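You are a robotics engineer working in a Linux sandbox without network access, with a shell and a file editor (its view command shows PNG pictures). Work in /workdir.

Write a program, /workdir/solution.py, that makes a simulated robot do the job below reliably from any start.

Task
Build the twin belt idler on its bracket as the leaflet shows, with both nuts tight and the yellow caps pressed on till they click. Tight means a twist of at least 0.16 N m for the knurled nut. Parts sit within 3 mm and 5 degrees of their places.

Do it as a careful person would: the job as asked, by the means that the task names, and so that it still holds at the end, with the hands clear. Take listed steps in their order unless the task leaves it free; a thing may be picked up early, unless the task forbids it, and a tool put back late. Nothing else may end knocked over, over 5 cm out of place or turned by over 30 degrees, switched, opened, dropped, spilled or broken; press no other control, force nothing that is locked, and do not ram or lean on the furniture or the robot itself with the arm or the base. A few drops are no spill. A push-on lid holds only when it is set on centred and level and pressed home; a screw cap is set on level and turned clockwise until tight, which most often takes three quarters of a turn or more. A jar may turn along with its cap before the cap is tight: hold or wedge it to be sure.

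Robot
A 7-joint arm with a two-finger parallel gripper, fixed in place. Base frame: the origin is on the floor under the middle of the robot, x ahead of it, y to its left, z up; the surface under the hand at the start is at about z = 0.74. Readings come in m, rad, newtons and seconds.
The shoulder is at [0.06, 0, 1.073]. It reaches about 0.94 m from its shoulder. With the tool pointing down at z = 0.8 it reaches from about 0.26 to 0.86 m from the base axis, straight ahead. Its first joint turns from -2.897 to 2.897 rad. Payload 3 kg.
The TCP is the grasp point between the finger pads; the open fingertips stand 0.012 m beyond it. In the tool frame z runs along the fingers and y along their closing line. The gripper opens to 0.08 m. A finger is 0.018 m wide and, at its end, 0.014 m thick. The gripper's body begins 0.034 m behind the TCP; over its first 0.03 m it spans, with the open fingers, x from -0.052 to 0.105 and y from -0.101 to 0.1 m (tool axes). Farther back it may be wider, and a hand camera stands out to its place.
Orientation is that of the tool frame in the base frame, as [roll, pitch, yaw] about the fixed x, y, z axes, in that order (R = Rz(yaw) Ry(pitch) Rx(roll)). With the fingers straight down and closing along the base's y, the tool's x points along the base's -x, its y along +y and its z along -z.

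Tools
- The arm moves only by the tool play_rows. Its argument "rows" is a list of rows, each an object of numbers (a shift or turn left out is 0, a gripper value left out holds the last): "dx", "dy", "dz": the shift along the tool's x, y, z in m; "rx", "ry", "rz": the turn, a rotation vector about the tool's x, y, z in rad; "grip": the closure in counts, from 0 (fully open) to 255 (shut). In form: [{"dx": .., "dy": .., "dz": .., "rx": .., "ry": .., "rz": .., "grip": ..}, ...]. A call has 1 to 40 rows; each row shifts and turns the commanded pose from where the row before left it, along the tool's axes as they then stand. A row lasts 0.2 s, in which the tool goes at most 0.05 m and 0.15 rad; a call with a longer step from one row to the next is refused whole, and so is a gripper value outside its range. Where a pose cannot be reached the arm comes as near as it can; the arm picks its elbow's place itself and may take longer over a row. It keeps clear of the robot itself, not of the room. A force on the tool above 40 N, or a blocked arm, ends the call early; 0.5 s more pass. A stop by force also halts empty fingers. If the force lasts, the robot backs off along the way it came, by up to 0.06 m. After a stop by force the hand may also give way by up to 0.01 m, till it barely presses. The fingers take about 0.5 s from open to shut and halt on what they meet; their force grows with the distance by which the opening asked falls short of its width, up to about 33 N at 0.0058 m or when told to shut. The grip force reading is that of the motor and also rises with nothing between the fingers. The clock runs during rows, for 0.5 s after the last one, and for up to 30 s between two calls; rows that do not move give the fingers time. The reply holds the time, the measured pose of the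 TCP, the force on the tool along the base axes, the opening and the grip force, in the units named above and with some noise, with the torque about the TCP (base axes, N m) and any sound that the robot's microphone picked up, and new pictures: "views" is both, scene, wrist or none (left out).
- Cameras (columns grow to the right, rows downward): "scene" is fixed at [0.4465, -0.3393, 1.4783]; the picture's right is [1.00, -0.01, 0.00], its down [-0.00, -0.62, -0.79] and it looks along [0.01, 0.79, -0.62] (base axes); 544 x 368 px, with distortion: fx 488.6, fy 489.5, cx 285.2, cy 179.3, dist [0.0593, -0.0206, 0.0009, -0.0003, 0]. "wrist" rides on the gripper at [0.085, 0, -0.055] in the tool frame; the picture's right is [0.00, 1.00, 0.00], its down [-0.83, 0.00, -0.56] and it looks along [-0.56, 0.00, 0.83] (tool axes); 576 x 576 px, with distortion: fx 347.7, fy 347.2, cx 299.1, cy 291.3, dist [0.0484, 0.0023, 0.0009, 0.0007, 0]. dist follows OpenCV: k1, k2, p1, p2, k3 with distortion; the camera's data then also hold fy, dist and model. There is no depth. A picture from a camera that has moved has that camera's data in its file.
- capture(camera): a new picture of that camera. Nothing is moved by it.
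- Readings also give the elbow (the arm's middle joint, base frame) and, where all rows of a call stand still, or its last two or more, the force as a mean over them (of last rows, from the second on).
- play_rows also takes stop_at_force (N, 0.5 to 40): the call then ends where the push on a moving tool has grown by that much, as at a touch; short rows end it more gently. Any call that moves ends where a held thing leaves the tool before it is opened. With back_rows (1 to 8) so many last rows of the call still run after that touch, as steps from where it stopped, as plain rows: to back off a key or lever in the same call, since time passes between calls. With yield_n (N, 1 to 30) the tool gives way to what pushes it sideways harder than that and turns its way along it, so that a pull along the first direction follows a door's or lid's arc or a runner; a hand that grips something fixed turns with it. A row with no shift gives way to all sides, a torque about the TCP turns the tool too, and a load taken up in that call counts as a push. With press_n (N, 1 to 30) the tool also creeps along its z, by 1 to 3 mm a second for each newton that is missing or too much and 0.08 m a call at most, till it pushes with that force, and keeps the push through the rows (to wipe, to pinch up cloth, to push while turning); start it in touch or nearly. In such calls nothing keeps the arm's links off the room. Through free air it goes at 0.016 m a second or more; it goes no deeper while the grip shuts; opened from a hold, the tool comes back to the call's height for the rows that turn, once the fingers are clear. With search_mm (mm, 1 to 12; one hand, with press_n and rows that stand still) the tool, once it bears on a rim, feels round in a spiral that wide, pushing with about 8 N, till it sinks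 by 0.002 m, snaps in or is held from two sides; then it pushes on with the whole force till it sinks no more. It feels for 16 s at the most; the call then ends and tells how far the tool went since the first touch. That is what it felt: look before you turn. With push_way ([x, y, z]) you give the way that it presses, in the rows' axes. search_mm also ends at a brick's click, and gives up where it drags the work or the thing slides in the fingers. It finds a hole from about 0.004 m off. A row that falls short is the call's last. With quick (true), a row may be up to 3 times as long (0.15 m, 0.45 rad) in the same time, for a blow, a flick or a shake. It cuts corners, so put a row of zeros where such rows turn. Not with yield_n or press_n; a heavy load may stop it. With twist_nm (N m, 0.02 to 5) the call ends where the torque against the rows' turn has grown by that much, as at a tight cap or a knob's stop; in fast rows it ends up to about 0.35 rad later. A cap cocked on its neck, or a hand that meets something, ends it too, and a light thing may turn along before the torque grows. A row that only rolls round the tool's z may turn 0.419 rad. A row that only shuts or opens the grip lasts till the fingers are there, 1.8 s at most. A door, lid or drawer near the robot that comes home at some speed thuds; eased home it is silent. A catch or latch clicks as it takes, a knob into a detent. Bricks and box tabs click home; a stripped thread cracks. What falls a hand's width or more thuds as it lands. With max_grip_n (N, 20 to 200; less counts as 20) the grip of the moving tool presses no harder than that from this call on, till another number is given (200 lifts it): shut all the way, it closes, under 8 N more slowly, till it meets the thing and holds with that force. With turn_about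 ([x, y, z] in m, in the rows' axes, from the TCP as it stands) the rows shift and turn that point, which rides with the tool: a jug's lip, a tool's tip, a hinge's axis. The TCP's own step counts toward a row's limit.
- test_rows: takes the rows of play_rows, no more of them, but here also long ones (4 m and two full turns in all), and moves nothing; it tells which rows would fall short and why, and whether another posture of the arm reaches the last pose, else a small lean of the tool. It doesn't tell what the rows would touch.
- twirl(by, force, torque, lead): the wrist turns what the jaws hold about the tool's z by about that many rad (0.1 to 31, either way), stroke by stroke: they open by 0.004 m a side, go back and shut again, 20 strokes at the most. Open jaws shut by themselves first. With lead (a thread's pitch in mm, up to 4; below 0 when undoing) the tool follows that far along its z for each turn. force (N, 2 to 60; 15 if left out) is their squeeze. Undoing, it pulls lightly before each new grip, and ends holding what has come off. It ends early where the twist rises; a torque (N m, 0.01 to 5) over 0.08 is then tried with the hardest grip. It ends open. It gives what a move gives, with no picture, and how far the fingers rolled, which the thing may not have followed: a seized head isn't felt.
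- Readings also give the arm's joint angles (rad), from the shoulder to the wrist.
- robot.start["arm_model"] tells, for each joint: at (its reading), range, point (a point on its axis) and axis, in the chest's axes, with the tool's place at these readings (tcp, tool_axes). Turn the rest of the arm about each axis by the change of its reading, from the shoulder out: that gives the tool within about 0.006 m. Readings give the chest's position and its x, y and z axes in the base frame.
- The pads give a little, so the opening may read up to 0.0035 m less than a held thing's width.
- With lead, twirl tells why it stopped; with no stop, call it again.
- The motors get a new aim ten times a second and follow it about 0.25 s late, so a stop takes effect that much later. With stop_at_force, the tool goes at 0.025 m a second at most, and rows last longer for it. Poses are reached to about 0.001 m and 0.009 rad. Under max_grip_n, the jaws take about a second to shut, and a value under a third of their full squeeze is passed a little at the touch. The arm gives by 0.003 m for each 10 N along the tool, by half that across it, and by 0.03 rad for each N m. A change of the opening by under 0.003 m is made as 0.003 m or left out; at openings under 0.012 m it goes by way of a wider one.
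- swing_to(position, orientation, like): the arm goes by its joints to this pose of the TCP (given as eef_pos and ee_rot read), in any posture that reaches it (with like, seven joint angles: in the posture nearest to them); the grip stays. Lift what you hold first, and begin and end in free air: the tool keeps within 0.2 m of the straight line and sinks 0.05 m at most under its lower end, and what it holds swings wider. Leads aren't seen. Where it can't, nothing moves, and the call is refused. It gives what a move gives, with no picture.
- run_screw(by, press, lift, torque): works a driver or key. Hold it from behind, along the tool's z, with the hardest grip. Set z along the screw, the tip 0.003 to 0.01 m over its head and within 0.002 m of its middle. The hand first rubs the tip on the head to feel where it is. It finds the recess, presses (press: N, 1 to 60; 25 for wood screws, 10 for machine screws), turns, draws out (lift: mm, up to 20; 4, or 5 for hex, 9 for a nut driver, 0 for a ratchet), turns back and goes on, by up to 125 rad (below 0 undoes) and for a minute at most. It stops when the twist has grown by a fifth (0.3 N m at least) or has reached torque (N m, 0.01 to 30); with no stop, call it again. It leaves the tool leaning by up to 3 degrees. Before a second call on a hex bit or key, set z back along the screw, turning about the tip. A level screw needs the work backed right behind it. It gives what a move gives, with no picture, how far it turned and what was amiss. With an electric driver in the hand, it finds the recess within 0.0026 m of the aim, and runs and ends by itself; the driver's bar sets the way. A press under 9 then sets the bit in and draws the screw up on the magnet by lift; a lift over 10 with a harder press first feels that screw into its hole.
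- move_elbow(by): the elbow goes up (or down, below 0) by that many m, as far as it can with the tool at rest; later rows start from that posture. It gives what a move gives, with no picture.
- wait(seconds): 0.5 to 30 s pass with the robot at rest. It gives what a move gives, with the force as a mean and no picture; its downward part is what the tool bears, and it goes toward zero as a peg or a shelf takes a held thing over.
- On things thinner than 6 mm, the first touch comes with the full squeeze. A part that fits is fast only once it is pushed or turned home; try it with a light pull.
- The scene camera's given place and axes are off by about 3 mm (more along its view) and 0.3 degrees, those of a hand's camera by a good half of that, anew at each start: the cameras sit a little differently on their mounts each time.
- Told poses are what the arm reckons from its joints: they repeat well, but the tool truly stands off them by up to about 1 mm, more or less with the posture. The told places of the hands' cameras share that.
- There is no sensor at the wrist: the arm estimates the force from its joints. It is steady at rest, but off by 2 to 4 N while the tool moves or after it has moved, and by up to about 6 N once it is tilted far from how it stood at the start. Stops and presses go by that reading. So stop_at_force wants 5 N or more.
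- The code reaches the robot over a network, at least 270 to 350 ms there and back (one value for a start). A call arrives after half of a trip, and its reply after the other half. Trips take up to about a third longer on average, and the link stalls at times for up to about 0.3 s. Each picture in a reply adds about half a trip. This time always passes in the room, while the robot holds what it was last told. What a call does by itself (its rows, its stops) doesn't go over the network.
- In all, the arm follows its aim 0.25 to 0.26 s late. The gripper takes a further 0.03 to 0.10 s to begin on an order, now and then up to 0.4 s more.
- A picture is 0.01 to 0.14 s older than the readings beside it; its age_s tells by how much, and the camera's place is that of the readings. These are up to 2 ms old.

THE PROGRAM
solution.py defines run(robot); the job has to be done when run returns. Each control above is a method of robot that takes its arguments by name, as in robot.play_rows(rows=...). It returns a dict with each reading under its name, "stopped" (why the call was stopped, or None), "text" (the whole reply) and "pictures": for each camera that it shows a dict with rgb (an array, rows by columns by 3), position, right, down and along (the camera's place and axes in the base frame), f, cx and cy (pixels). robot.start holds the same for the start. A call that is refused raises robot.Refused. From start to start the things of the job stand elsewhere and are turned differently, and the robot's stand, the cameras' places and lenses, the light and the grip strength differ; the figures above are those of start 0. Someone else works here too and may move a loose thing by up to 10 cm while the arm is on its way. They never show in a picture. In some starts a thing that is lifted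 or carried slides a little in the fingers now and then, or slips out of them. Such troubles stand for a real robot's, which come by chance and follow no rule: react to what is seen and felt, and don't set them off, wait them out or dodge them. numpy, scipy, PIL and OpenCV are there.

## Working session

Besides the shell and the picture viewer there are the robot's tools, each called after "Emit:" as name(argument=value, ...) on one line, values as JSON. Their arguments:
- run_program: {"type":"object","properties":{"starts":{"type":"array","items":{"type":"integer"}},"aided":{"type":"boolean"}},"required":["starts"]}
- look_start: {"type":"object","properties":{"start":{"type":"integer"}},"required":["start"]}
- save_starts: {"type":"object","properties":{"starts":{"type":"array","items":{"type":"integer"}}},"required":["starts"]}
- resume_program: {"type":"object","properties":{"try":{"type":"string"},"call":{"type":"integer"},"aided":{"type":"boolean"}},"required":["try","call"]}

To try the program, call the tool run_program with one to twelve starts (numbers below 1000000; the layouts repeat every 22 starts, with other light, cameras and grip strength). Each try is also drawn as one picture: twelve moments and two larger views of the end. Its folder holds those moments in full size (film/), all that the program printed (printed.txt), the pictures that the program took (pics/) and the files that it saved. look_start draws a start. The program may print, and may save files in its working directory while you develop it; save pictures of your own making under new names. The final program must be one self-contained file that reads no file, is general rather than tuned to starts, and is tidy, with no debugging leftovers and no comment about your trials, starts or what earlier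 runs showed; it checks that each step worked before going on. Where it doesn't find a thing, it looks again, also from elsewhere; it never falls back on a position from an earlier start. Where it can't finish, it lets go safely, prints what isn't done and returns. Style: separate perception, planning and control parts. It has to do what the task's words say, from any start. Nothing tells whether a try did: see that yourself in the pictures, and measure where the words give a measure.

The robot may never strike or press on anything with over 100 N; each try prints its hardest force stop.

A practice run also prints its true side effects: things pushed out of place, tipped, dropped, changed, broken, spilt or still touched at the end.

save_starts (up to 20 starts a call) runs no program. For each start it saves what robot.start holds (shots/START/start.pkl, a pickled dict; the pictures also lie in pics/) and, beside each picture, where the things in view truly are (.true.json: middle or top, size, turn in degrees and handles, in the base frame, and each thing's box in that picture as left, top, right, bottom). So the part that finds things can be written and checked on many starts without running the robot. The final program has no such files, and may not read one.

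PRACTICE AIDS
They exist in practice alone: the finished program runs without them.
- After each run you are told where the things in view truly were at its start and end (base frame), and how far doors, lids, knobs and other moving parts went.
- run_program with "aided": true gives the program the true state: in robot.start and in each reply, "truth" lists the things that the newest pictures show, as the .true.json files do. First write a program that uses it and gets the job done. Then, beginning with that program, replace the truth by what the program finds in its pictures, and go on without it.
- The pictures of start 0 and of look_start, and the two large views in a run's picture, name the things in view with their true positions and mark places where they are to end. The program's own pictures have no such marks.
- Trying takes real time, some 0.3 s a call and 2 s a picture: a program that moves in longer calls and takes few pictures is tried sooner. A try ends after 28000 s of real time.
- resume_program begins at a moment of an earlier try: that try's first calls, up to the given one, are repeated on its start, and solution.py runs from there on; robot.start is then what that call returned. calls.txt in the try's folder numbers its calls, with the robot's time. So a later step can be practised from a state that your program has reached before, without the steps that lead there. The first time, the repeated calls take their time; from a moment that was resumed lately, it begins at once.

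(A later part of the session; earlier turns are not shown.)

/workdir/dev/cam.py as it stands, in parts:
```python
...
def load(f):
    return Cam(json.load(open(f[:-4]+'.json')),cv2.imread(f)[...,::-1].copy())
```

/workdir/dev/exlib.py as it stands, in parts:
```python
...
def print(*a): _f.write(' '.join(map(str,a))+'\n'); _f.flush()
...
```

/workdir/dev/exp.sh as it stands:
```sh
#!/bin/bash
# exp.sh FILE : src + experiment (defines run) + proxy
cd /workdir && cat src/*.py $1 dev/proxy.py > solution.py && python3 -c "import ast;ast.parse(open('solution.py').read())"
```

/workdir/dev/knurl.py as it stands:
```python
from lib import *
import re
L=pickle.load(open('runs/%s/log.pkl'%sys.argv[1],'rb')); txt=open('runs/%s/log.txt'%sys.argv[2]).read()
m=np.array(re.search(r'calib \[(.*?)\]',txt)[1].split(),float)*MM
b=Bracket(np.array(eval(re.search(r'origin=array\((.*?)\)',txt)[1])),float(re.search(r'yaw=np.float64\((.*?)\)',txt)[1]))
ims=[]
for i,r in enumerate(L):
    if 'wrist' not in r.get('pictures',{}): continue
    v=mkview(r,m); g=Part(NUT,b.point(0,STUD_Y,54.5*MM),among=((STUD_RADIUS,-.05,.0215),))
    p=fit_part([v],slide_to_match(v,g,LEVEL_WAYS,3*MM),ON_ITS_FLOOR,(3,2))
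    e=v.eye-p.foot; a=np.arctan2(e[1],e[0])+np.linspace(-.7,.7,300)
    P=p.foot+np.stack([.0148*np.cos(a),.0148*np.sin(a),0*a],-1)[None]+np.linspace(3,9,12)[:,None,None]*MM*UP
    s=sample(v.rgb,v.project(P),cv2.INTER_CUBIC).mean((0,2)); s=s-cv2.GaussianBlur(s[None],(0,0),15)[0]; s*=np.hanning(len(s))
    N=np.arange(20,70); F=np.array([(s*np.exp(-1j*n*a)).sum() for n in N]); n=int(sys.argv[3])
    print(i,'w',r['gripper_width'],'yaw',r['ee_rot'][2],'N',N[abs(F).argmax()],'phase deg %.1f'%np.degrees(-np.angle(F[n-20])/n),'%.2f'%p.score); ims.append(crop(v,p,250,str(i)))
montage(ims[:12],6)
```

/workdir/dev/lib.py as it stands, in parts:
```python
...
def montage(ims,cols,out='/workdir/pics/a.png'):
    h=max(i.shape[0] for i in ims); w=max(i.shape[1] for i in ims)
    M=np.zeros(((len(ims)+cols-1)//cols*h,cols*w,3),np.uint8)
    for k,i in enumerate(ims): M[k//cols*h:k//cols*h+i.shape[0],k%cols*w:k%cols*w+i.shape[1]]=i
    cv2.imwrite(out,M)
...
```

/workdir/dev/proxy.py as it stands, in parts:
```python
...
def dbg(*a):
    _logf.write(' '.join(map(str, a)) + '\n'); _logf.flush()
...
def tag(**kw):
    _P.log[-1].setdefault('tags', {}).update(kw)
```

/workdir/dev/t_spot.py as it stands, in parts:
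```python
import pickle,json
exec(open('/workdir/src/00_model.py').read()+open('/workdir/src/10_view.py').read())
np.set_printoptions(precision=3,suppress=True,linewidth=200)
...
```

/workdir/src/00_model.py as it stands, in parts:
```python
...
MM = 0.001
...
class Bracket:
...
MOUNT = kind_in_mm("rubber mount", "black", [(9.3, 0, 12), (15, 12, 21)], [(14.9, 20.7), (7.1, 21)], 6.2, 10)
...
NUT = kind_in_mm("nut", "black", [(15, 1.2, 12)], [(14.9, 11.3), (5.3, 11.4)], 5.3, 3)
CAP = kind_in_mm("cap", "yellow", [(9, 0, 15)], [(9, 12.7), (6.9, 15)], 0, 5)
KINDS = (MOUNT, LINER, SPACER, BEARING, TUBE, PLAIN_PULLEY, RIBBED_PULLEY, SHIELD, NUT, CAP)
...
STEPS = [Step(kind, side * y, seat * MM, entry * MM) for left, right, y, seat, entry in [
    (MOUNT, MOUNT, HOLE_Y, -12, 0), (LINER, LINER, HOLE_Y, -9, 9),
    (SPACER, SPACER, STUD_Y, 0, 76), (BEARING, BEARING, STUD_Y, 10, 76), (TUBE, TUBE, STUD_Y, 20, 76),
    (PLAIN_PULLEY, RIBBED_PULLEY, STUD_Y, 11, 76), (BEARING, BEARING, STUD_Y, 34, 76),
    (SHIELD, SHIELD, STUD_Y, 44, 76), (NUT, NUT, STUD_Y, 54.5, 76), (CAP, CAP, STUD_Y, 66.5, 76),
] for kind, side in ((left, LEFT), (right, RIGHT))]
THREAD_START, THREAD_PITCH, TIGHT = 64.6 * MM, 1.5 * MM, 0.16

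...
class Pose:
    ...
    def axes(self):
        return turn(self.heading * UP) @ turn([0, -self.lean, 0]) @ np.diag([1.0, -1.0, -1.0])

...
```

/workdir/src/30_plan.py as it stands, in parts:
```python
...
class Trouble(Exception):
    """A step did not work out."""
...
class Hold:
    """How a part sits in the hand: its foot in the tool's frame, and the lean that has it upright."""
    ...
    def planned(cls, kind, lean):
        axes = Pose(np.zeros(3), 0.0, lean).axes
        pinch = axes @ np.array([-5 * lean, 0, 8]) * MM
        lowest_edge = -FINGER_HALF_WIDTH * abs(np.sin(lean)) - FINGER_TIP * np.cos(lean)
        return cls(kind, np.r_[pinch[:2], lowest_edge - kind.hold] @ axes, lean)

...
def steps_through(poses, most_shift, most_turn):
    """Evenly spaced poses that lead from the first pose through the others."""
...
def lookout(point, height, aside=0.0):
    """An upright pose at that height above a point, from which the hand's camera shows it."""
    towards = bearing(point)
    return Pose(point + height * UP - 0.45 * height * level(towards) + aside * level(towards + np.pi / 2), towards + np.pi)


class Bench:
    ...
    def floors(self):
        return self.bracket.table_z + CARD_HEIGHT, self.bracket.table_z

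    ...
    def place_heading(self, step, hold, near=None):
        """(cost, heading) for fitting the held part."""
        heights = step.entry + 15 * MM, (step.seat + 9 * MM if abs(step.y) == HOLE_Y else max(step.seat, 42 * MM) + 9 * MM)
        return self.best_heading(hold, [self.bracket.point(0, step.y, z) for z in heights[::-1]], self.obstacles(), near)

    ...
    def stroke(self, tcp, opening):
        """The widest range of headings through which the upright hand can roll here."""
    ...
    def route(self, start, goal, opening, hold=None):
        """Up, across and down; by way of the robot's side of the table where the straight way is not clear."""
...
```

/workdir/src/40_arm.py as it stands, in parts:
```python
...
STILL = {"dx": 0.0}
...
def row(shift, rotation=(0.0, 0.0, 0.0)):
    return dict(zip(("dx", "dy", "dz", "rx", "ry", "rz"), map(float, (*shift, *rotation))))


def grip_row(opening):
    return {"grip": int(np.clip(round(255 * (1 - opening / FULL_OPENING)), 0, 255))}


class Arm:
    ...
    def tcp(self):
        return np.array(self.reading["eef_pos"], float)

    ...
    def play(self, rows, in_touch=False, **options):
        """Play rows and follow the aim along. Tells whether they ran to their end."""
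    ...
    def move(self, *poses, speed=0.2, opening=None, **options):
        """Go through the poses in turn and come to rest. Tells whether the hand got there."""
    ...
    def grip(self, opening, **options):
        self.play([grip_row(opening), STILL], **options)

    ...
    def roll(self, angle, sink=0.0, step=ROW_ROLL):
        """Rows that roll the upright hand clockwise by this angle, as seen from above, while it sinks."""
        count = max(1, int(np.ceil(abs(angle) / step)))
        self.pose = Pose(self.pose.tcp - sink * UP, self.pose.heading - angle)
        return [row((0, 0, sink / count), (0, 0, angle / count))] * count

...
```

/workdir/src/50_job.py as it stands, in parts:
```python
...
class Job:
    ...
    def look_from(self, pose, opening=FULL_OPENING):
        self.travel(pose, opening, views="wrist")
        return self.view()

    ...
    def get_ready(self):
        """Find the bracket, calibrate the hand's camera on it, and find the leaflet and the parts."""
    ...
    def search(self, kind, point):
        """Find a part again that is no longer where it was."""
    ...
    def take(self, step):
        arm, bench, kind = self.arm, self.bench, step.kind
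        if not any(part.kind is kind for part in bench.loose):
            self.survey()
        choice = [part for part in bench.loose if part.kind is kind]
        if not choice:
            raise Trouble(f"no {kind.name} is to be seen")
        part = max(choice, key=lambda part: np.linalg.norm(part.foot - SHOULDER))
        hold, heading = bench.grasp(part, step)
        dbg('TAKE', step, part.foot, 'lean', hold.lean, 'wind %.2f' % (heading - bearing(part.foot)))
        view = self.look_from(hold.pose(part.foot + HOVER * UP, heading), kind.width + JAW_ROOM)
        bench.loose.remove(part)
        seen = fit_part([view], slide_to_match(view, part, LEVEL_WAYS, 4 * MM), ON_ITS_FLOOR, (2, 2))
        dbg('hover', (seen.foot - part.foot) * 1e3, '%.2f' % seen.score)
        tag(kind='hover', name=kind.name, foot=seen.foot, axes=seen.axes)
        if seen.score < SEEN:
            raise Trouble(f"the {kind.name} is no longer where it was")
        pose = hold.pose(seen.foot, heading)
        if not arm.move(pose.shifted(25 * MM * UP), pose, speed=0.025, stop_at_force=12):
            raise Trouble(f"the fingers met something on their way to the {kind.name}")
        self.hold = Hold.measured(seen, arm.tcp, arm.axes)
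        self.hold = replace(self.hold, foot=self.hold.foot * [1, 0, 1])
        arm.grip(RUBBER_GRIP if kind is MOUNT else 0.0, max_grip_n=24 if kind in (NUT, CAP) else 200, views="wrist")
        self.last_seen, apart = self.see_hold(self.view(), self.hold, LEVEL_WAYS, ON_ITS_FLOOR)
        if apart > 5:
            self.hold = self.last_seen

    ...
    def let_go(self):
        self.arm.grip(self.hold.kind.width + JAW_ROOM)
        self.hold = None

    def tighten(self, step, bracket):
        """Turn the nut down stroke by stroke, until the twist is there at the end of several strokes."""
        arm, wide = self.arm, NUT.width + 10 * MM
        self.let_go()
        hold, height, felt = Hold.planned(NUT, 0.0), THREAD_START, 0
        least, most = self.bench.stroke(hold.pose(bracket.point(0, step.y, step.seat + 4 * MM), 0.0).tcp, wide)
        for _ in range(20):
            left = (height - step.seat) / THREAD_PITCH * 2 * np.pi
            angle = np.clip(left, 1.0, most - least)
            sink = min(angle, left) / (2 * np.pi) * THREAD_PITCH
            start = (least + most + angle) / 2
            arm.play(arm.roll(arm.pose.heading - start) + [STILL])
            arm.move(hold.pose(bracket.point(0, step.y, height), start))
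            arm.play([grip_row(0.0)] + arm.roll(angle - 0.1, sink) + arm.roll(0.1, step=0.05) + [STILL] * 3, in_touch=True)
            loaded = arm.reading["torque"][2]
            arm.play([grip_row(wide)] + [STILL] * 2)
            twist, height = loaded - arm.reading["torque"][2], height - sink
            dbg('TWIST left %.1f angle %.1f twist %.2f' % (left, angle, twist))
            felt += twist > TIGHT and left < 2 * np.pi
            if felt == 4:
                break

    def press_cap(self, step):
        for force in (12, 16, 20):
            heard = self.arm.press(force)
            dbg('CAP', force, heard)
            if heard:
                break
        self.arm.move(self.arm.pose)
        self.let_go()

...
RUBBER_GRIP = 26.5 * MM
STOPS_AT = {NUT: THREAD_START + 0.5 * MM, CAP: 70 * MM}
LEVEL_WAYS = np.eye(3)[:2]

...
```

```bash
cd /workdir && grep "^R" runs/019_start109/log.txt | cut -c1-200;  python3 dev/knurl.py 019_start109 017_start109 32
```

```text
R back z 0.8324 Fz 0.3 T -0.03 yaw -1.817 0.2  
R grip z 0.8324 Fz 0.7 T -0.06 yaw -1.819 22.1  
R pull z 0.8324 Fz -1.9 T -0.06 yaw -1.819 21.4  
R pull z 0.8325 Fz -4.8 T -0.05 yaw -1.819 22.1  
R pull z 0.8325 Fz -7.9 T -0.05 yaw -1.819 21.5  
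R pull z 0.8336 Fz -11.4 T -0.06 yaw -1.819 22.0  
R pull z 0.8355 Fz -10.5 T -0.08 yaw -1.819 20.3  
R pull z 0.8362 Fz -10.0 T -0.07 yaw -1.819 20.4  
R open z 0.8365 Fz 1.9 T -0.03 yaw -1.819 0.1  
R down z 0.832 Fz 0.1 T -0.04 yaw -1.819 0.0  
R free 0.05 z 0.8322 Fz 2.2 T -0.1 yaw -2.058 0.1  
R free 0.05 z 0.8319 Fz 1.9 T -0.07 yaw -2.056 0.0  
R free 0.05 z 0.8315 Fz 2.0 T 0.04 yaw -1.85 0.0 stopped in row 3: th 
R free 0.05 z 0.8319 Fz 1.0 T -0.11 yaw -2.058 0.1  
R free 0.10 z 0.8318 Fz 1.1 T -0.09 yaw -2.056 0.1  
R free 0.10 z 0.8316 Fz 0.8 T -0.15 yaw -2.058 0.1  
R free 0.10 z 0.8315 Fz 1.2 T -0.01 yaw -2.054 0.0 stopped in row 6: th 
R free 0.10 z 0.8317 Fz 2.5 T -0.07 yaw -2.06 0.1  
R free 0.15 z 0.8315 Fz 0.1 T -0.02 yaw -2.059 0.0  
R free 0.15 z 0.8315 Fz 1.0 T -0.14 yaw -2.056 0.2  
R free 0.15 z 0.8319 Fz 1.8 T -0.07 yaw -2.053 0.1  
R free 0.15 z 0.832 Fz 2.1 T -0.01 yaw -2.059 0.0  
R held 0.18 z 0.8312 Fz 0.5 T -0.21 yaw -1.867 21.8 stopped in row 3: th 
R held 0.18 z 0.8315 Fz -0.6 T -0.18 yaw -1.897 21.6 stopped in row 3: th 
R held 0.18 z 0.8315 Fz 0.8 T 0.07 yaw -2.046 19.9  
R held 0.18 z 0.8319 Fz 3.0 T -0.07 yaw -1.906 21.8 stopped in row 3: th 
R held 0.22 z 0.832 Fz 1.0 T 0.04 yaw -2.051 20.1  
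R held 0.22 z 0.8319 Fz 2.0 T -0.17 yaw -1.92 21.5 stopped in row 4: th 
R held 0.22 z 0.8321 Fz 2.6 T -0.17 yaw -1.896 20.4 stopped in row 3: th 
R held 0.22 z 0.8324 Fz 0.8 T 0.05 yaw -2.052 20.4  
R held 0.26 z 0.8324 Fz 0.7 T -0.03 yaw -1.955 21.8 stopped in row 4: th 
R held 0.26 z 0.8326 Fz 2.0 T -0.06 yaw -1.995 20.9 stopped in row 5: th 
R held 0.26 z 0.8327 Fz 0.5 T -0.11 yaw -1.951 21.8 stopped in row 4: th 
R held 0.26 z 0.8328 Fz 1.7 T -0.14 yaw -1.958 21.4 stopped in row 5: th 
R held 0.30 z 0.8333 Fz 0.0 T -0.23 yaw -1.946 19.9 stopped in row 4: th 
R held 0.30 z 0.8335 Fz 1.8 T 0.16 yaw -2.056 20.0  
R held 0.30 z 0.8336 Fz 2.0 T 0.05 yaw -2.054 20.3  
R held 0.30 z 0.8337 Fz 2.3 T -0.06 yaw -2.058 20.7  
R retight z 0.8333 Fz 1.4 T -0.11 yaw -1.817 0.0  
R undo 0.029 z 0.8333 Fz 2.1 T -0.1 yaw -1.717 4.3  
R open z 0.8333 Fz 1.9 T -0.08 yaw -1.717 0.1  
R undo 0.028 z 0.8333 Fz 2.3 T -0.09 yaw -1.719 7.3  
R open z 0.8333 Fz 2.0 T -0.07 yaw -1.719 0.1  
R undo 0.027 z 0.8333 Fz 2.3 T 0.02 yaw -1.712 11.2  
R open z 0.8333 Fz 2.1 T 0.04 yaw -1.712 0.1  
R undo 0.000 z 0.8331 Fz 2.5 T -0.15 yaw -1.724 22.5  
R open z 0.8331 Fz 2.7 T -0.11 yaw -1.716 0.1  
R undo full z 0.833 Fz 1.3 T -0.36 yaw -1.73 37.8  
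R open z 0.833 Fz 1.2 T -0.14 yaw -1.721 0.1  
1 w 0.0403 yaw -1.817 N 34 phase deg 1.9 0.76
99 w 0.0403 yaw -1.817 N 34 phase deg 2.1 0.77
102 w 0.0397 yaw -1.717 N 35 phase deg 1.5 0.78
106 w 0.0397 yaw -1.719 N 35 phase deg 1.5 0.77
110 w 0.0397 yaw -1.712 N 34 phase deg 1.5 0.77
114 w 0.0394 yaw -1.716 N 34 phase deg 1.5 0.77
118 w 0.04 yaw -1.721 N 35 phase deg -4.4 0.78
```

```bash
cd /workdir && python3 - <<'E'
import pickle
L=pickle.load(open('/workdir/runs/018_start109/log.pkl','rb'))
for i in (0,1,2,3): print(i,[(t['name'],t['centre'][2]) for t in L[i].get('truth',[])])
E
cat > dev/e2.py <<'E'
_W=300
def run(robot):
    def P(rows,label='',**kw):
        r=robot.play_rows(rows=rows,**kw)
        if label: dbg('R',len(robot.log)-1,label,'T',r['torque'][2],'yaw',r['ee_rot'][2],r['grip_force'],(r['stopped'] or '')[:20],r.get('heard',''))
        return r
    P([{'rz':-0.4}]+[STILL]*2,'back',views='wrist')
    P([grip_row(0)]+[STILL]*2,max_grip_n=200); P([{'rz':-0.1}]*5,'undo full'); P([grip_row(.04)]+[STILL]*2,'open',views='wrist')
    for w in (.028,.028,.028,.028,.028,.028,.028,.028,.027,.027,.0265,.0265,.026,.026,.025,.025,.024,0):
        P([grip_row(w)]+[STILL]*2); P([{'rz':0.04}]*2+[STILL],'do %.4f'%w); P([grip_row(.04)]+[{'rz':-0.08}]+[STILL]*2,views='wrist')
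E
dev/exp.sh dev/e2.py
```

```text
0 [('spacer ring', 0.767), ('ball bearing', 0.777), ('ball bearing', 0.801), ('distance tube', 0.789), ('plain pulley', 0.789), ('dust shield', 0.811), ('rubber mount', 0.76), ('mount liner', 0.766), ('spacer ring', 0.767), ('ball bearing', 0.777), ('ball bearing', 0.801), ('distance tube', 0.789), ('ribbed pulley', 0.789), ('dust shield', 0.811), ('mount liner', 0.766), ('knurled nut', 0.754)]
1 [('spacer ring', 0.767), ('ball bearing', 0.777), ('ball bearing', 0.801), ('distance tube', 0.789), ('plain pulley', 0.789), ('dust shield', 0.811), ('rubber mount', 0.76), ('mount liner', 0.766), ('spacer ring', 0.767), ('ball bearing', 0.777), ('ball bearing', 0.801), ('distance tube', 0.789), ('ribbed pulley', 0.789), ('dust shield', 0.811), ('mount liner', 0.766), ('knurled nut', 0.754)]
2 [('spacer ring', 0.767), ('ball bearing', 0.777), ('ball bearing', 0.801), ('distance tube', 0.789), ('plain pulley', 0.789), ('dust shield', 0.811), ('rubber mount', 0.76), ('mount liner', 0.766), ('spacer ring', 0.767), ('ball bearing', 0.777), ('ball bearing', 0.801), ('distance tube', 0.789), ('ribbed pulley', 0.789), ('dust shield', 0.811), ('mount liner', 0.766), ('knurled nut', 0.754)]
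3 [('spacer ring', 0.767), ('ball bearing', 0.777), ('ball bearing', 0.801), ('distance tube', 0.789), ('plain pulley', 0.789), ('dust shield', 0.811), ('rubber mount', 0.76), ('mount liner', 0.766), ('spacer ring', 0.767), ('ball bearing', 0.777), ('ball bearing', 0.801), ('distance tube', 0.789), ('ribbed pulley', 0.789), ('dust shield', 0.811), ('mount liner', 0.766), ('knurled nut', 0.754)]
```

Emit:
resume_program(try="runs/017_start109", call=186)

```text
start 109: the program ran to its end; ended at 637 s after 58 calls; force stops 0; side effects: none; picture: runs/020_start109/film.png
truly, at the start (base frame, m): spacer ring middle [0.061, 0.699, 0.753], turned -46.0 degrees; ball bearing middle [0.113, 0.761, 0.753], turned -46.0 degrees; ball bearing middle [0.199, 0.672, 0.753], turned -46.0 degrees; distance tube middle [0.144, 0.613, 0.755], turned -46.0 degrees; plain pulley middle [0.73, 0.437, 0.764], turned -43.0 degrees; dust shield middle [0.674, 0.376, 0.753], turned -43.0 degrees; rubber mount middle [0.204, 0.782, 0.758], turned -46.0 degrees; mount liner middle [0.863, 0.33, 0.761], turned -43.0 degrees; spacer ring middle [0.102, 0.656, 0.753], turned -46.0 degrees; ball bearing middle [0.156, 0.716, 0.753], turned -46.0 degrees; ball bearing middle [0.242, 0.627, 0.753], turned -46.0 degrees; distance tube middle [0.182, 0.574, 0.755], turned -46.0 degrees; ribbed pulley middle [0.796, 0.376, 0.764], turned -43.0 degrees; dust shield middle [0.736, 0.319, 0.753], turned -43.0 degrees; mount liner middle [0.822, 0.286, 0.761], turned -43.0 degrees; knurled nut middle [0.615, 0.33, 0.754], turned -43.0 degrees
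truly, at the end (base frame, m): plain pulley middle [0.458, 0.588, 0.789], turned -20.0 degrees; dust shield middle [0.517, 0.529, 0.811], turned -26.0 degrees; rubber mount middle [0.421, 0.625, 0.76], turned -101.0 degrees; mount liner middle [0.422, 0.625, 0.766], turned -34.0 degrees; ribbed pulley middle [0.517, 0.529, 0.789], turned -20.0 degrees; dust shield middle [0.458, 0.589, 0.811], turned -12.0 degrees; rubber mount middle [0.554, 0.492, 0.76], turned -58.0 degrees; mount liner middle [0.554, 0.492, 0.766], turned 3.0 degrees; knurled nut middle [0.615, 0.33, 0.754], turned -43.0 degrees; thread cap middle [0.708, 0.244, 0.755], turned -43.0 degrees; knurled nut middle [0.458, 0.589, 0.823], turned 0.0 degrees; thread cap middle [0.749, 0.207, 0.755], turned -43.0 degrees; idler bracket middle [0.487, 0.559, 0.793], turned -45.0 degrees; idler leaflet middle [0.568, 0.751, 0.873], turned -53.0 degrees; bearing parts board middle [0.174, 0.69, 0.744], turned -46.0 degrees; pulley parts board middle [0.735, 0.325, 0.75], turned -43.0 degrees
```

```bash
cd /workdir && grep "^R" runs/020_start109/log.txt | cut -c1-200 | grep -v undo > /tmp/a;  python3 dev/knurl.py 020_start109 017_start109 32 | awk '{print $1,$10}' > /tmp/b; paste /tmp/a /tmp/b
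```

```text
R 1 back T 0.04 yaw -2.217 0.2  	1 4.5
R 4 open T -0.05 yaw -1.719 0.0  	4 4.6
R 6 do 0.0280 T 0.02 yaw -1.799 6.2  	7 4.7
R 9 do 0.0280 T -0.03 yaw -1.794 6.9  	10 3.8
R 12 do 0.0280 T 0.05 yaw -1.799 7.5  	13 4.1
R 15 do 0.0280 T -0.01 yaw -1.796 8.2  	16 3.8
R 18 do 0.0280 T -0.05 yaw -1.796 7.5  	19 4.0
R 21 do 0.0280 T -0.06 yaw -1.793 7.3  	22 3.8
R 24 do 0.0280 T 0.0 yaw -1.793 7.8  	25 4.0
R 27 do 0.0280 T 0.09 yaw -1.792 8.3  	28 3.9
R 30 do 0.0270 T 0.02 yaw -1.798 11.1  	31 2.6
R 33 do 0.0270 T 0.01 yaw -1.794 11.7  	34 2.7
R 36 do 0.0265 T 0.09 yaw -1.798 12.1  	37 2.8
R 39 do 0.0265 T -0.01 yaw -1.798 11.9  	40 2.5
R 42 do 0.0260 T -0.04 yaw -1.797 16.3  	43 1.6
R 45 do 0.0260 T 0.11 yaw -1.796 16.0  	46 1.4
R 48 do 0.0250 T 0.06 yaw -1.794 19.3  	49 -0.1
R 51 do 0.0250 T 0.05 yaw -1.793 19.2  	52 -0.4
R 54 do 0.0240 T -0.07 yaw -1.794 21.9  	55 -2.8
R 57 do 0.0000 T 0.14 yaw -1.792 38.3  	58 3.9
```

```bash
cd /workdir && python3 - <<'E'
p='src/50_job.py'; s=open(p).read()
s=s.replace('''arm.grip(RUBBER_GRIP if kind is MOUNT else 0.0, max_grip_n=24 if kind in (NUT, CAP) else 200, views="wrist")''','''arm.grip(RUBBER_GRIP if kind is MOUNT else 0.0, views="wrist", **SQUEEZE.get(kind, {}))''')
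s=s.replace("LEVEL_WAYS = np","SQUEEZE = {NUT: {\"max_grip_n\": 33}, CAP: {\"max_grip_n\": 24}}\nLEVEL_WAYS = np")
a=s.index('    def tighten('); b=s.index('    def press_cap')
s=s[:a]+'''    def tighten(self, step, bracket):
        """Turn the nut down stroke by stroke, until it has stood the twist twice running."""
        arm, hold, wide = self.arm, Hold.planned(NUT, 0.0), NUT.width + 10 * MM
        self.let_go()
        least, most = self.bench.stroke(hold.pose(bracket.point(0, step.y, step.seat + 4 * MM), 0.0).tcp, wide)

        def take_hold(left, angle):
            start = (least + most + angle) / 2
            arm.play(arm.roll(arm.pose.heading - start) + [STILL])
            arm.move(hold.pose(bracket.point(0, step.y, step.seat + left * THREAD_LEAD), start))

        strokes = int(np.ceil((THREAD_ANGLE + 1.5) / (most - least)))
        angle, stood = (THREAD_ANGLE + 1.5) / strokes, 0
        for left in np.arange(strokes, 0, -1) * angle:
            take_hold(left, angle)
            arm.play([grip_row(0.0), *arm.roll(angle, angle * THREAD_LEAD), STILL, STILL, grip_row(wide)])
        for _ in range(12):
            take_hold(0.0, 1.5)
            arm.play([grip_row(0.0), STILL, STILL], in_touch=True)
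            arm.play(arm.roll(1.2, step=0.06), in_touch=True, twist_nm=TIGHT + 0.03)
            stood = stood + 1 if "torque" in (arm.reading["stopped"] or "") else 0
            dbg('TWIST', stood)
            arm.play([*arm.roll(0.3), STILL, STILL, grip_row(wide)])
            if stood == 2:
                return
        raise Trouble(f"the {step} does not come tight")

'''+s[b:]
open(p,'w').write(s)
p='src/00_model.py'; s=open(p).read()
s=s.replace("THREAD_START, THREAD_PITCH, TIGHT = 64.6 * MM, 1.5 * MM, 0.16","THREAD_START, THREAD_ANGLE, THREAD_LEAD, TIGHT = 64.6 * MM, 12 * np.pi, 1.5 * MM / (2 * np.pi), 0.16")
open(p,'w').write(s)
E
cat > dev/e3.py <<'E'
def run(robot):
    job=Job(robot); job.get_ready(); arm=job.arm; bench=job.bench
    rng=np.random.default_rng(int(abs(job.mount[0])*1e9))
    _pickle.dump([(p.kind.name,p.foot) for p in bench.loose],open('loose.pkl','wb'))
    for n in (0,2,4,6,8,10,14,16,18):
        step=STEPS[n+rng.integers(2)]
        try:
            job.take(step)
            heading = bench.place_heading(step, job.hold)[1]
            goal=job.hold.pose(bench.bracket.point(0, step.y, step.entry + 12 * MM), heading)
            way=steps_through([arm.pose]+bench.route(arm.pose,goal,arm.opening,job.hold)[:-1],0.04,0.12)[:36]
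            k=rng.integers(1,len(way)); rows,tcp,axes=[],arm.aim_tcp,arm.aim_axes; way=way[:k+3]
            for pose in way:
                rows.append(row((pose.tcp - tcp) @ axes, Rotation.from_matrix(axes.T @ pose.axes).as_rotvec())); tcp, axes = pose.tcp, pose.axes
            rows[k].update(grip_row(step.kind.width+.012)); arm.pose=way[-1]; arm.play(rows+[STILL]*3); job.hold=None
            point=np.r_[way[k].tcp[:2],bench.floors[0]]
            for aside in (-0.06,0,0.06):
                job.look_from(lookout(point,0.2 if aside else 0.16,aside)); tag(kind='drop',name=step.kind.name,at=way[k].tcp)
        except Trouble as t:
            dbg('TROUBLE',t); job.hold=None; arm.grip(.06)
    job.look_from(lookout(bench.bracket.origin,0.3))
E
dev/exp.sh dev/e3.py
```

```text
(no output)
```

Emit:
run_program(starts=[1,2,3,5,6,7], aided=true)

```text
start 1: the program ran to its end; ended at 223 s after 73 calls; force stops 0; side effects: none; picture: runs/021_start1/film.png
truly, at the start (base frame, m): spacer ring middle [0.103, 0.747, 0.753], turned -44.0 degrees; ball bearing middle [0.153, 0.81, 0.753], turned -44.0 degrees; ball bearing middle [0.242, 0.725, 0.753], turned -44.0 degrees; distance tube middle [0.19, 0.664, 0.755], turned -44.0 degrees; plain pulley middle [0.646, 0.423, 0.764], turned -46.0 degrees; dust shield middle [0.586, 0.366, 0.753], turned -46.0 degrees; rubber mount middle [0.243, 0.835, 0.758], turned -44.0 degrees; mount liner middle [0.772, 0.308, 0.761], turned -46.0 degrees; spacer ring middle [0.147, 0.706, 0.753], turned -44.0 degrees; ball bearing middle [0.198, 0.768, 0.753], turned -44.0 degrees; ball bearing middle [0.287, 0.682, 0.753], turned -44.0 degrees; distance tube middle [0.23, 0.626, 0.755], turned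 -44.0 degrees; ribbed pulley middle [0.708, 0.358, 0.764], turned -46.0 degrees; dust shield middle [0.645, 0.305, 0.753], turned -46.0 degrees; rubber mount middle [0.308, 0.773, 0.758], turned -44.0 degrees; mount liner middle [0.728, 0.267, 0.761], turned -46.0 degrees
truly, at the end (base frame, m): spacer ring middle [0.103, 0.747, 0.753], turned -44.0 degrees; ball bearing middle [0.432, 0.595, 0.767], turned -70.0 degrees; ball bearing middle [0.242, 0.725, 0.753], turned -44.0 degrees; distance tube middle [0.278, 0.629, 0.755], turned -52.0 degrees; plain pulley middle [0.646, 0.423, 0.764], turned -46.0 degrees; dust shield middle [0.586, 0.366, 0.753], turned -46.0 degrees; rubber mount middle [0.36, 0.695, 0.75], turned -77.0 degrees; mount liner middle [0.613, 0.45, 0.761], turned -43.0 degrees; spacer ring middle [0.147, 0.706, 0.753], turned -44.0 degrees; ball bearing middle [0.198, 0.768, 0.753], turned -44.0 degrees; ball bearing middle [0.287, 0.682, 0.753], turned -44.0 degrees; distance tube middle [0.23, 0.626, 0.755], turned -44.0 degrees; ribbed pulley middle [0.646, 0.416, 0.795], turned -39.0 degrees; dust shield middle [0.477, 0.564, 0.767], turned -15.0 degrees; rubber mount middle [0.308, 0.773, 0.758], turned -44.0 degrees; mount liner middle [0.728, 0.267, 0.761], turned -46.0 degrees

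start 2: the program ran to its end; ended at 218 s after 73 calls; force stops 0; side effects: none; picture: runs/021_start2/film.png
truly, at the start (base frame, m): spacer ring middle [0.116, 0.685, 0.753], turned -13.0 degrees; ball bearing middle [0.126, 0.764, 0.753], turned -13.0 degrees; ball bearing middle [0.247, 0.737, 0.753], turned -13.0 degrees; distance tube middle [0.233, 0.658, 0.755], turned -13.0 degrees; plain pulley middle [0.724, 0.422, 0.764], turned -64.0 degrees; dust shield middle [0.651, 0.386, 0.753], turned -64.0 degrees; rubber mount middle [0.19, 0.832, 0.758], turned -13.0 degrees; mount liner middle [0.809, 0.274, 0.761], turned -64.0 degrees; spacer ring middle [0.174, 0.671, 0.753], turned -13.0 degrees; ball bearing middle [0.186, 0.751, 0.753], turned -13.0 degrees; ball bearing middle [0.307, 0.723, 0.753], turned -13.0 degrees; distance tube middle [0.286, 0.646, 0.755], turned -13.0 degrees; ribbed pulley middle [0.764, 0.341, 0.764], turned -64.0 degrees; dust shield middle [0.688, 0.31, 0.753], turned -64.0 degrees; rubber mount middle [0.278, 0.812, 0.758], turned -13.0 degrees; mount liner middle [0.755, 0.248, 0.761], turned -64.0 degrees
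truly, at the end (base frame, m): spacer ring middle [0.242, 0.631, 0.76], turned 133.0 degrees; ball bearing middle [0.163, 0.741, 0.759], turned -19.0 degrees; ball bearing middle [0.247, 0.737, 0.753], turned -13.0 degrees; distance tube middle [0.233, 0.658, 0.755], turned -13.0 degrees; plain pulley middle [0.614, 0.543, 0.768], turned -47.0 degrees; dust shield middle [0.518, 0.529, 0.774], turned -40.0 degrees; rubber mount middle [0.488, 0.548, 0.773], turned 91.0 degrees; mount liner middle [0.692, 0.38, 0.761], turned -61.0 degrees; spacer ring middle [0.174, 0.671, 0.753], turned -13.0 degrees; ball bearing middle [0.186, 0.751, 0.753], turned -13.0 degrees; ball bearing middle [0.307, 0.723, 0.753], turned -13.0 degrees; distance tube middle [0.288, 0.647, 0.755], turned -13.0 degrees; ribbed pulley middle [0.764, 0.341, 0.764], turned -64.0 degrees; dust shield middle [0.688, 0.31, 0.753], turned -64.0 degrees; rubber mount middle [0.278, 0.812, 0.758], turned -13.0 degrees; mount liner middle [0.755, 0.248, 0.761], turned -64.0 degrees

start 3: the program ran to its end; ended at 237 s after 73 calls; force stops 0; side effects: none; picture: runs/021_start3/film.png
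truly, at the start (base frame, m): ball bearing middle [0.167, 0.788, 0.753], turned -43.0 degrees; ball bearing middle [0.257, 0.703, 0.753], turned -43.0 degrees; distance tube middle [0.205, 0.642, 0.755], turned -43.0 degrees; plain pulley middle [0.701, 0.414, 0.764], turned -32.0 degrees; dust shield middle [0.658, 0.344, 0.753], turned -32.0 degrees; rubber mount middle [0.256, 0.813, 0.758], turned -43.0 degrees; mount liner middle [0.852, 0.335, 0.761], turned -32.0 degrees; ball bearing middle [0.212, 0.745, 0.753], turned -43.0 degrees; ball bearing middle [0.302, 0.661, 0.753], turned -43.0 degrees; distance tube middle [0.245, 0.604, 0.755], turned -43.0 degrees; ribbed pulley middle [0.778, 0.367, 0.764], turned -32.0 degrees; dust shield middle [0.731, 0.3, 0.753], turned -32.0 degrees; rubber mount middle [0.322, 0.752, 0.758], turned -43.0 degrees; mount liner middle [0.821, 0.284, 0.761], turned -32.0 degrees; knurled nut middle [0.609, 0.288, 0.754], turned -32.0 degrees; thread cap middle [0.717, 0.221, 0.755], turned -32.0 degrees
truly, at the end (base frame, m): spacer ring middle [0.147, 0.731, 0.753], turned -43.0 degrees; ball bearing middle [0.25, 0.739, 0.753], turned -44.0 degrees; ball bearing middle [0.257, 0.703, 0.753], turned -43.0 degrees; distance tube middle [0.361, 0.595, 0.749], turned -45.0 degrees; plain pulley middle [0.639, 0.458, 0.756], turned -26.0 degrees; dust shield middle [0.658, 0.344, 0.753], turned -32.0 degrees; rubber mount middle [0.431, 0.624, 0.772], turned -51.0 degrees; mount liner middle [0.687, 0.581, 0.749], turned -53.0 degrees; spacer ring middle [0.161, 0.683, 0.753], turned -43.0 degrees; ball bearing middle [0.212, 0.745, 0.753], turned -43.0 degrees; ball bearing middle [0.302, 0.661, 0.753], turned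 -43.0 degrees; distance tube middle [0.245, 0.604, 0.755], turned -43.0 degrees; ribbed pulley middle [0.778, 0.367, 0.764], turned -32.0 degrees; dust shield middle [0.447, 0.562, 0.767], turned 125.0 degrees; rubber mount middle [0.322, 0.752, 0.758], turned -43.0 degrees; mount liner middle [0.821, 0.284, 0.761], turned -32.0 degrees

start 5: the program ran to its end; ended at 242 s after 75 calls; force stops 0; side effects: none; picture: runs/021_start5/film.png
truly, at the start (base frame, m): spacer ring middle [0.658, 0.501, 0.753], turned -113.0 degrees; ball bearing middle [0.734, 0.476, 0.753], turned -113.0 degrees; ball bearing middle [0.685, 0.363, 0.753], turned -113.0 degrees; distance tube middle [0.61, 0.391, 0.755], turned -113.0 degrees; plain pulley middle [0.711, -0.178, 0.764], turned -100.0 degrees; dust shield middle [0.63, -0.164, 0.753], turned -100.0 degrees; rubber mount middle [0.789, 0.4, 0.758], turned -113.0 degrees; mount liner middle [0.692, -0.348, 0.761], turned -100.0 degrees; spacer ring middle [0.634, 0.446, 0.753], turned -113.0 degrees; ball bearing middle [0.71, 0.419, 0.753], turned -113.0 degrees; ball bearing middle [0.66, 0.306, 0.753], turned -113.0 degrees; distance tube middle [0.588, 0.34, 0.755], turned -113.0 degrees; ribbed pulley middle [0.695, -0.267, 0.764], turned -100.0 degrees; dust shield middle [0.615, -0.247, 0.753], turned -100.0 degrees; rubber mount middle [0.753, 0.318, 0.758], turned -113.0 degrees; mount liner middle [0.633, -0.337, 0.761], turned -100.0 degrees
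truly, at the end (base frame, m): spacer ring middle [0.672, 0.408, 0.753], turned -121.0 degrees; ball bearing middle [0.674, 0.474, 0.753], turned -104.0 degrees; ball bearing middle [0.685, 0.362, 0.753], turned -113.0 degrees; distance tube middle [0.739, 0.205, 0.747], turned 164.0 degrees; plain pulley middle [0.709, -0.18, 0.764], turned -100.0 degrees; dust shield middle [0.63, -0.164, 0.753], turned -100.0 degrees; rubber mount middle [0.759, 0.119, 0.772], turned -119.0 degrees; mount liner middle [0.646, 0.176, 0.749], turned -88.0 degrees; spacer ring middle [0.634, 0.446, 0.753], turned -113.0 degrees; ball bearing middle [0.71, 0.419, 0.753], turned -113.0 degrees; ball bearing middle [0.66, 0.306, 0.753], turned -113.0 degrees; distance tube middle [0.588, 0.34, 0.755], turned -113.0 degrees; ribbed pulley middle [0.695, -0.267, 0.764], turned -100.0 degrees; dust shield middle [0.614, -0.247, 0.753], turned -100.0 degrees; rubber mount middle [0.753, 0.318, 0.758], turned -113.0 degrees; mount liner middle [0.633, -0.337, 0.761], turned -100.0 degrees

start 6: the program ran to its end; ended at 208 s after 70 calls; force stops 0; side effects: none; picture: runs/021_start6/film.png
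truly, at the start (base frame, m): spacer ring middle [0.109, 0.694, 0.753], turned -22.0 degrees; ball bearing middle [0.132, 0.771, 0.753], turned -22.0 degrees; ball bearing middle [0.247, 0.724, 0.753], turned -22.0 degrees; distance tube middle [0.22, 0.649, 0.755], turned -22.0 degrees; plain pulley middle [0.692, 0.451, 0.764], turned -50.0 degrees; dust shield middle [0.629, 0.398, 0.753], turned -50.0 degrees; rubber mount middle [0.207, 0.827, 0.758], turned -22.0 degrees; mount liner middle [0.811, 0.328, 0.761], turned -50.0 degrees; spacer ring middle [0.165, 0.671, 0.753], turned -22.0 degrees; ball bearing middle [0.19, 0.748, 0.753], turned -22.0 degrees; ball bearing middle [0.304, 0.7, 0.753], turned -22.0 degrees; distance tube middle [0.271, 0.628, 0.755], turned -22.0 degrees; ribbed pulley middle [0.75, 0.382, 0.764], turned -50.0 degrees; dust shield middle [0.684, 0.333, 0.753], turned -50.0 degrees; rubber mount middle [0.291, 0.793, 0.758], turned -22.0 degrees; mount liner middle [0.765, 0.29, 0.761], turned -50.0 degrees
truly, at the end (base frame, m): spacer ring middle [0.189, 0.66, 0.753], turned -37.0 degrees; ball bearing middle [0.203, 0.73, 0.76], turned -27.0 degrees; ball bearing middle [0.247, 0.724, 0.753], turned -22.0 degrees; distance tube middle [0.22, 0.649, 0.755], turned -22.0 degrees; plain pulley middle [0.687, 0.455, 0.764], turned -49.0 degrees; dust shield middle [0.629, 0.398, 0.753], turned -50.0 degrees; rubber mount middle [0.267, 0.768, 0.758], turned -25.0 degrees; mount liner middle [0.64, 0.436, 0.761], turned -25.0 degrees; spacer ring middle [0.161, 0.673, 0.753], turned -23.0 degrees; ball bearing middle [0.19, 0.748, 0.753], turned -22.0 degrees; ball bearing middle [0.304, 0.7, 0.753], turned -22.0 degrees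; distance tube middle [0.271, 0.627, 0.755], turned -22.0 degrees; ribbed pulley middle [0.75, 0.382, 0.764], turned -50.0 degrees; dust shield middle [0.658, 0.364, 0.754], turned -46.0 degrees; rubber mount middle [0.291, 0.793, 0.758], turned -22.0 degrees; mount liner middle [0.765, 0.29, 0.761], turned -50.0 degrees

start 7: the program ran to its end; ended at 214 s after 70 calls; force stops 0; side effects: none; picture: runs/021_start7/film.png
truly, at the start (base frame, m): spacer ring middle [0.104, 0.745, 0.753], turned -36.0 degrees; ball bearing middle [0.144, 0.815, 0.753], turned -36.0 degrees; ball bearing middle [0.245, 0.742, 0.753], turned -36.0 degrees; distance tube middle [0.201, 0.675, 0.755], turned -36.0 degrees; plain pulley middle [0.675, 0.389, 0.764], turned -42.0 degrees; dust shield middle [0.62, 0.328, 0.753], turned -42.0 degrees; rubber mount middle [0.23, 0.851, 0.758], turned -36.0 degrees; mount liner middle [0.81, 0.285, 0.761], turned -42.0 degrees; spacer ring middle [0.153, 0.71, 0.753], turned -36.0 degrees; ball bearing middle [0.195, 0.778, 0.753], turned -36.0 degrees; ball bearing middle [0.295, 0.706, 0.753], turned -36.0 degrees; distance tube middle [0.246, 0.643, 0.755], turned -36.0 degrees; ribbed pulley middle [0.742, 0.329, 0.764], turned -42.0 degrees; dust shield middle [0.684, 0.271, 0.753], turned -42.0 degrees; rubber mount middle [0.303, 0.798, 0.758], turned -36.0 degrees; mount liner middle [0.77, 0.24, 0.761], turned -42.0 degrees
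truly, at the end (base frame, m): spacer ring middle [0.181, 0.673, 0.753], turned 66.0 degrees; ball bearing middle [0.146, 0.816, 0.753], turned -36.0 degrees; ball bearing middle [0.245, 0.742, 0.753], turned -36.0 degrees; distance tube middle [0.205, 0.674, 0.755], turned -36.0 degrees; plain pulley middle [0.675, 0.389, 0.764], turned -42.0 degrees; dust shield middle [0.62, 0.328, 0.753], turned -42.0 degrees; rubber mount middle [0.312, 0.757, 0.758], turned -58.0 degrees; mount liner middle [0.829, 0.273, 0.757], turned -58.0 degrees; spacer ring middle [0.152, 0.71, 0.753], turned -36.0 degrees; ball bearing middle [0.195, 0.778, 0.753], turned -36.0 degrees; ball bearing middle [0.295, 0.706, 0.753], turned -36.0 degrees; distance tube middle [0.246, 0.643, 0.755], turned -36.0 degrees; ribbed pulley middle [0.621, 0.424, 0.761], turned -32.0 degrees; dust shield middle [0.683, 0.272, 0.753], turned -41.0 degrees; rubber mount middle [0.303, 0.799, 0.758], turned -36.0 degrees; mount liner middle [0.77, 0.24, 0.761], turned -42.0 degrees
```

```bash
cd /workdir && cat >> dev/lib.py <<'E'
import re
def setup(run):
    txt=open('/workdir/runs/%s/log.txt'%run).read()
    m=np.array(re.search(r'calib \[(.*?)\]',txt)[1].split(),float)*MM
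    b=Bracket(np.array(eval(re.search(r'origin=array\((.*?)\)',txt)[1])),float(re.search(r'yaw=np.float64\((.*?)\)',txt)[1]))
    return pickle.load(open('/workdir/runs/%s/log.pkl'%run,'rb')),m,b
BYNAME={k.name:k for k in KINDS}
E
cat > dev/d1.py <<'E'
from lib import *
ims=[]
for s in (1,2,3,5,6,7):
    L,m,b=setup('021_start%d'%s); D=[r for r in L if r.get('tags',{}).get('kind')=='drop']
    for i in (13,len(D)-2):
        ims.append(D[i]['pictures']['wrist']['rgb'][::-1,::-1,::-1][130:].copy())
montage(ims,3)
E
python3 dev/d1.py
```

```text
(no output)
```

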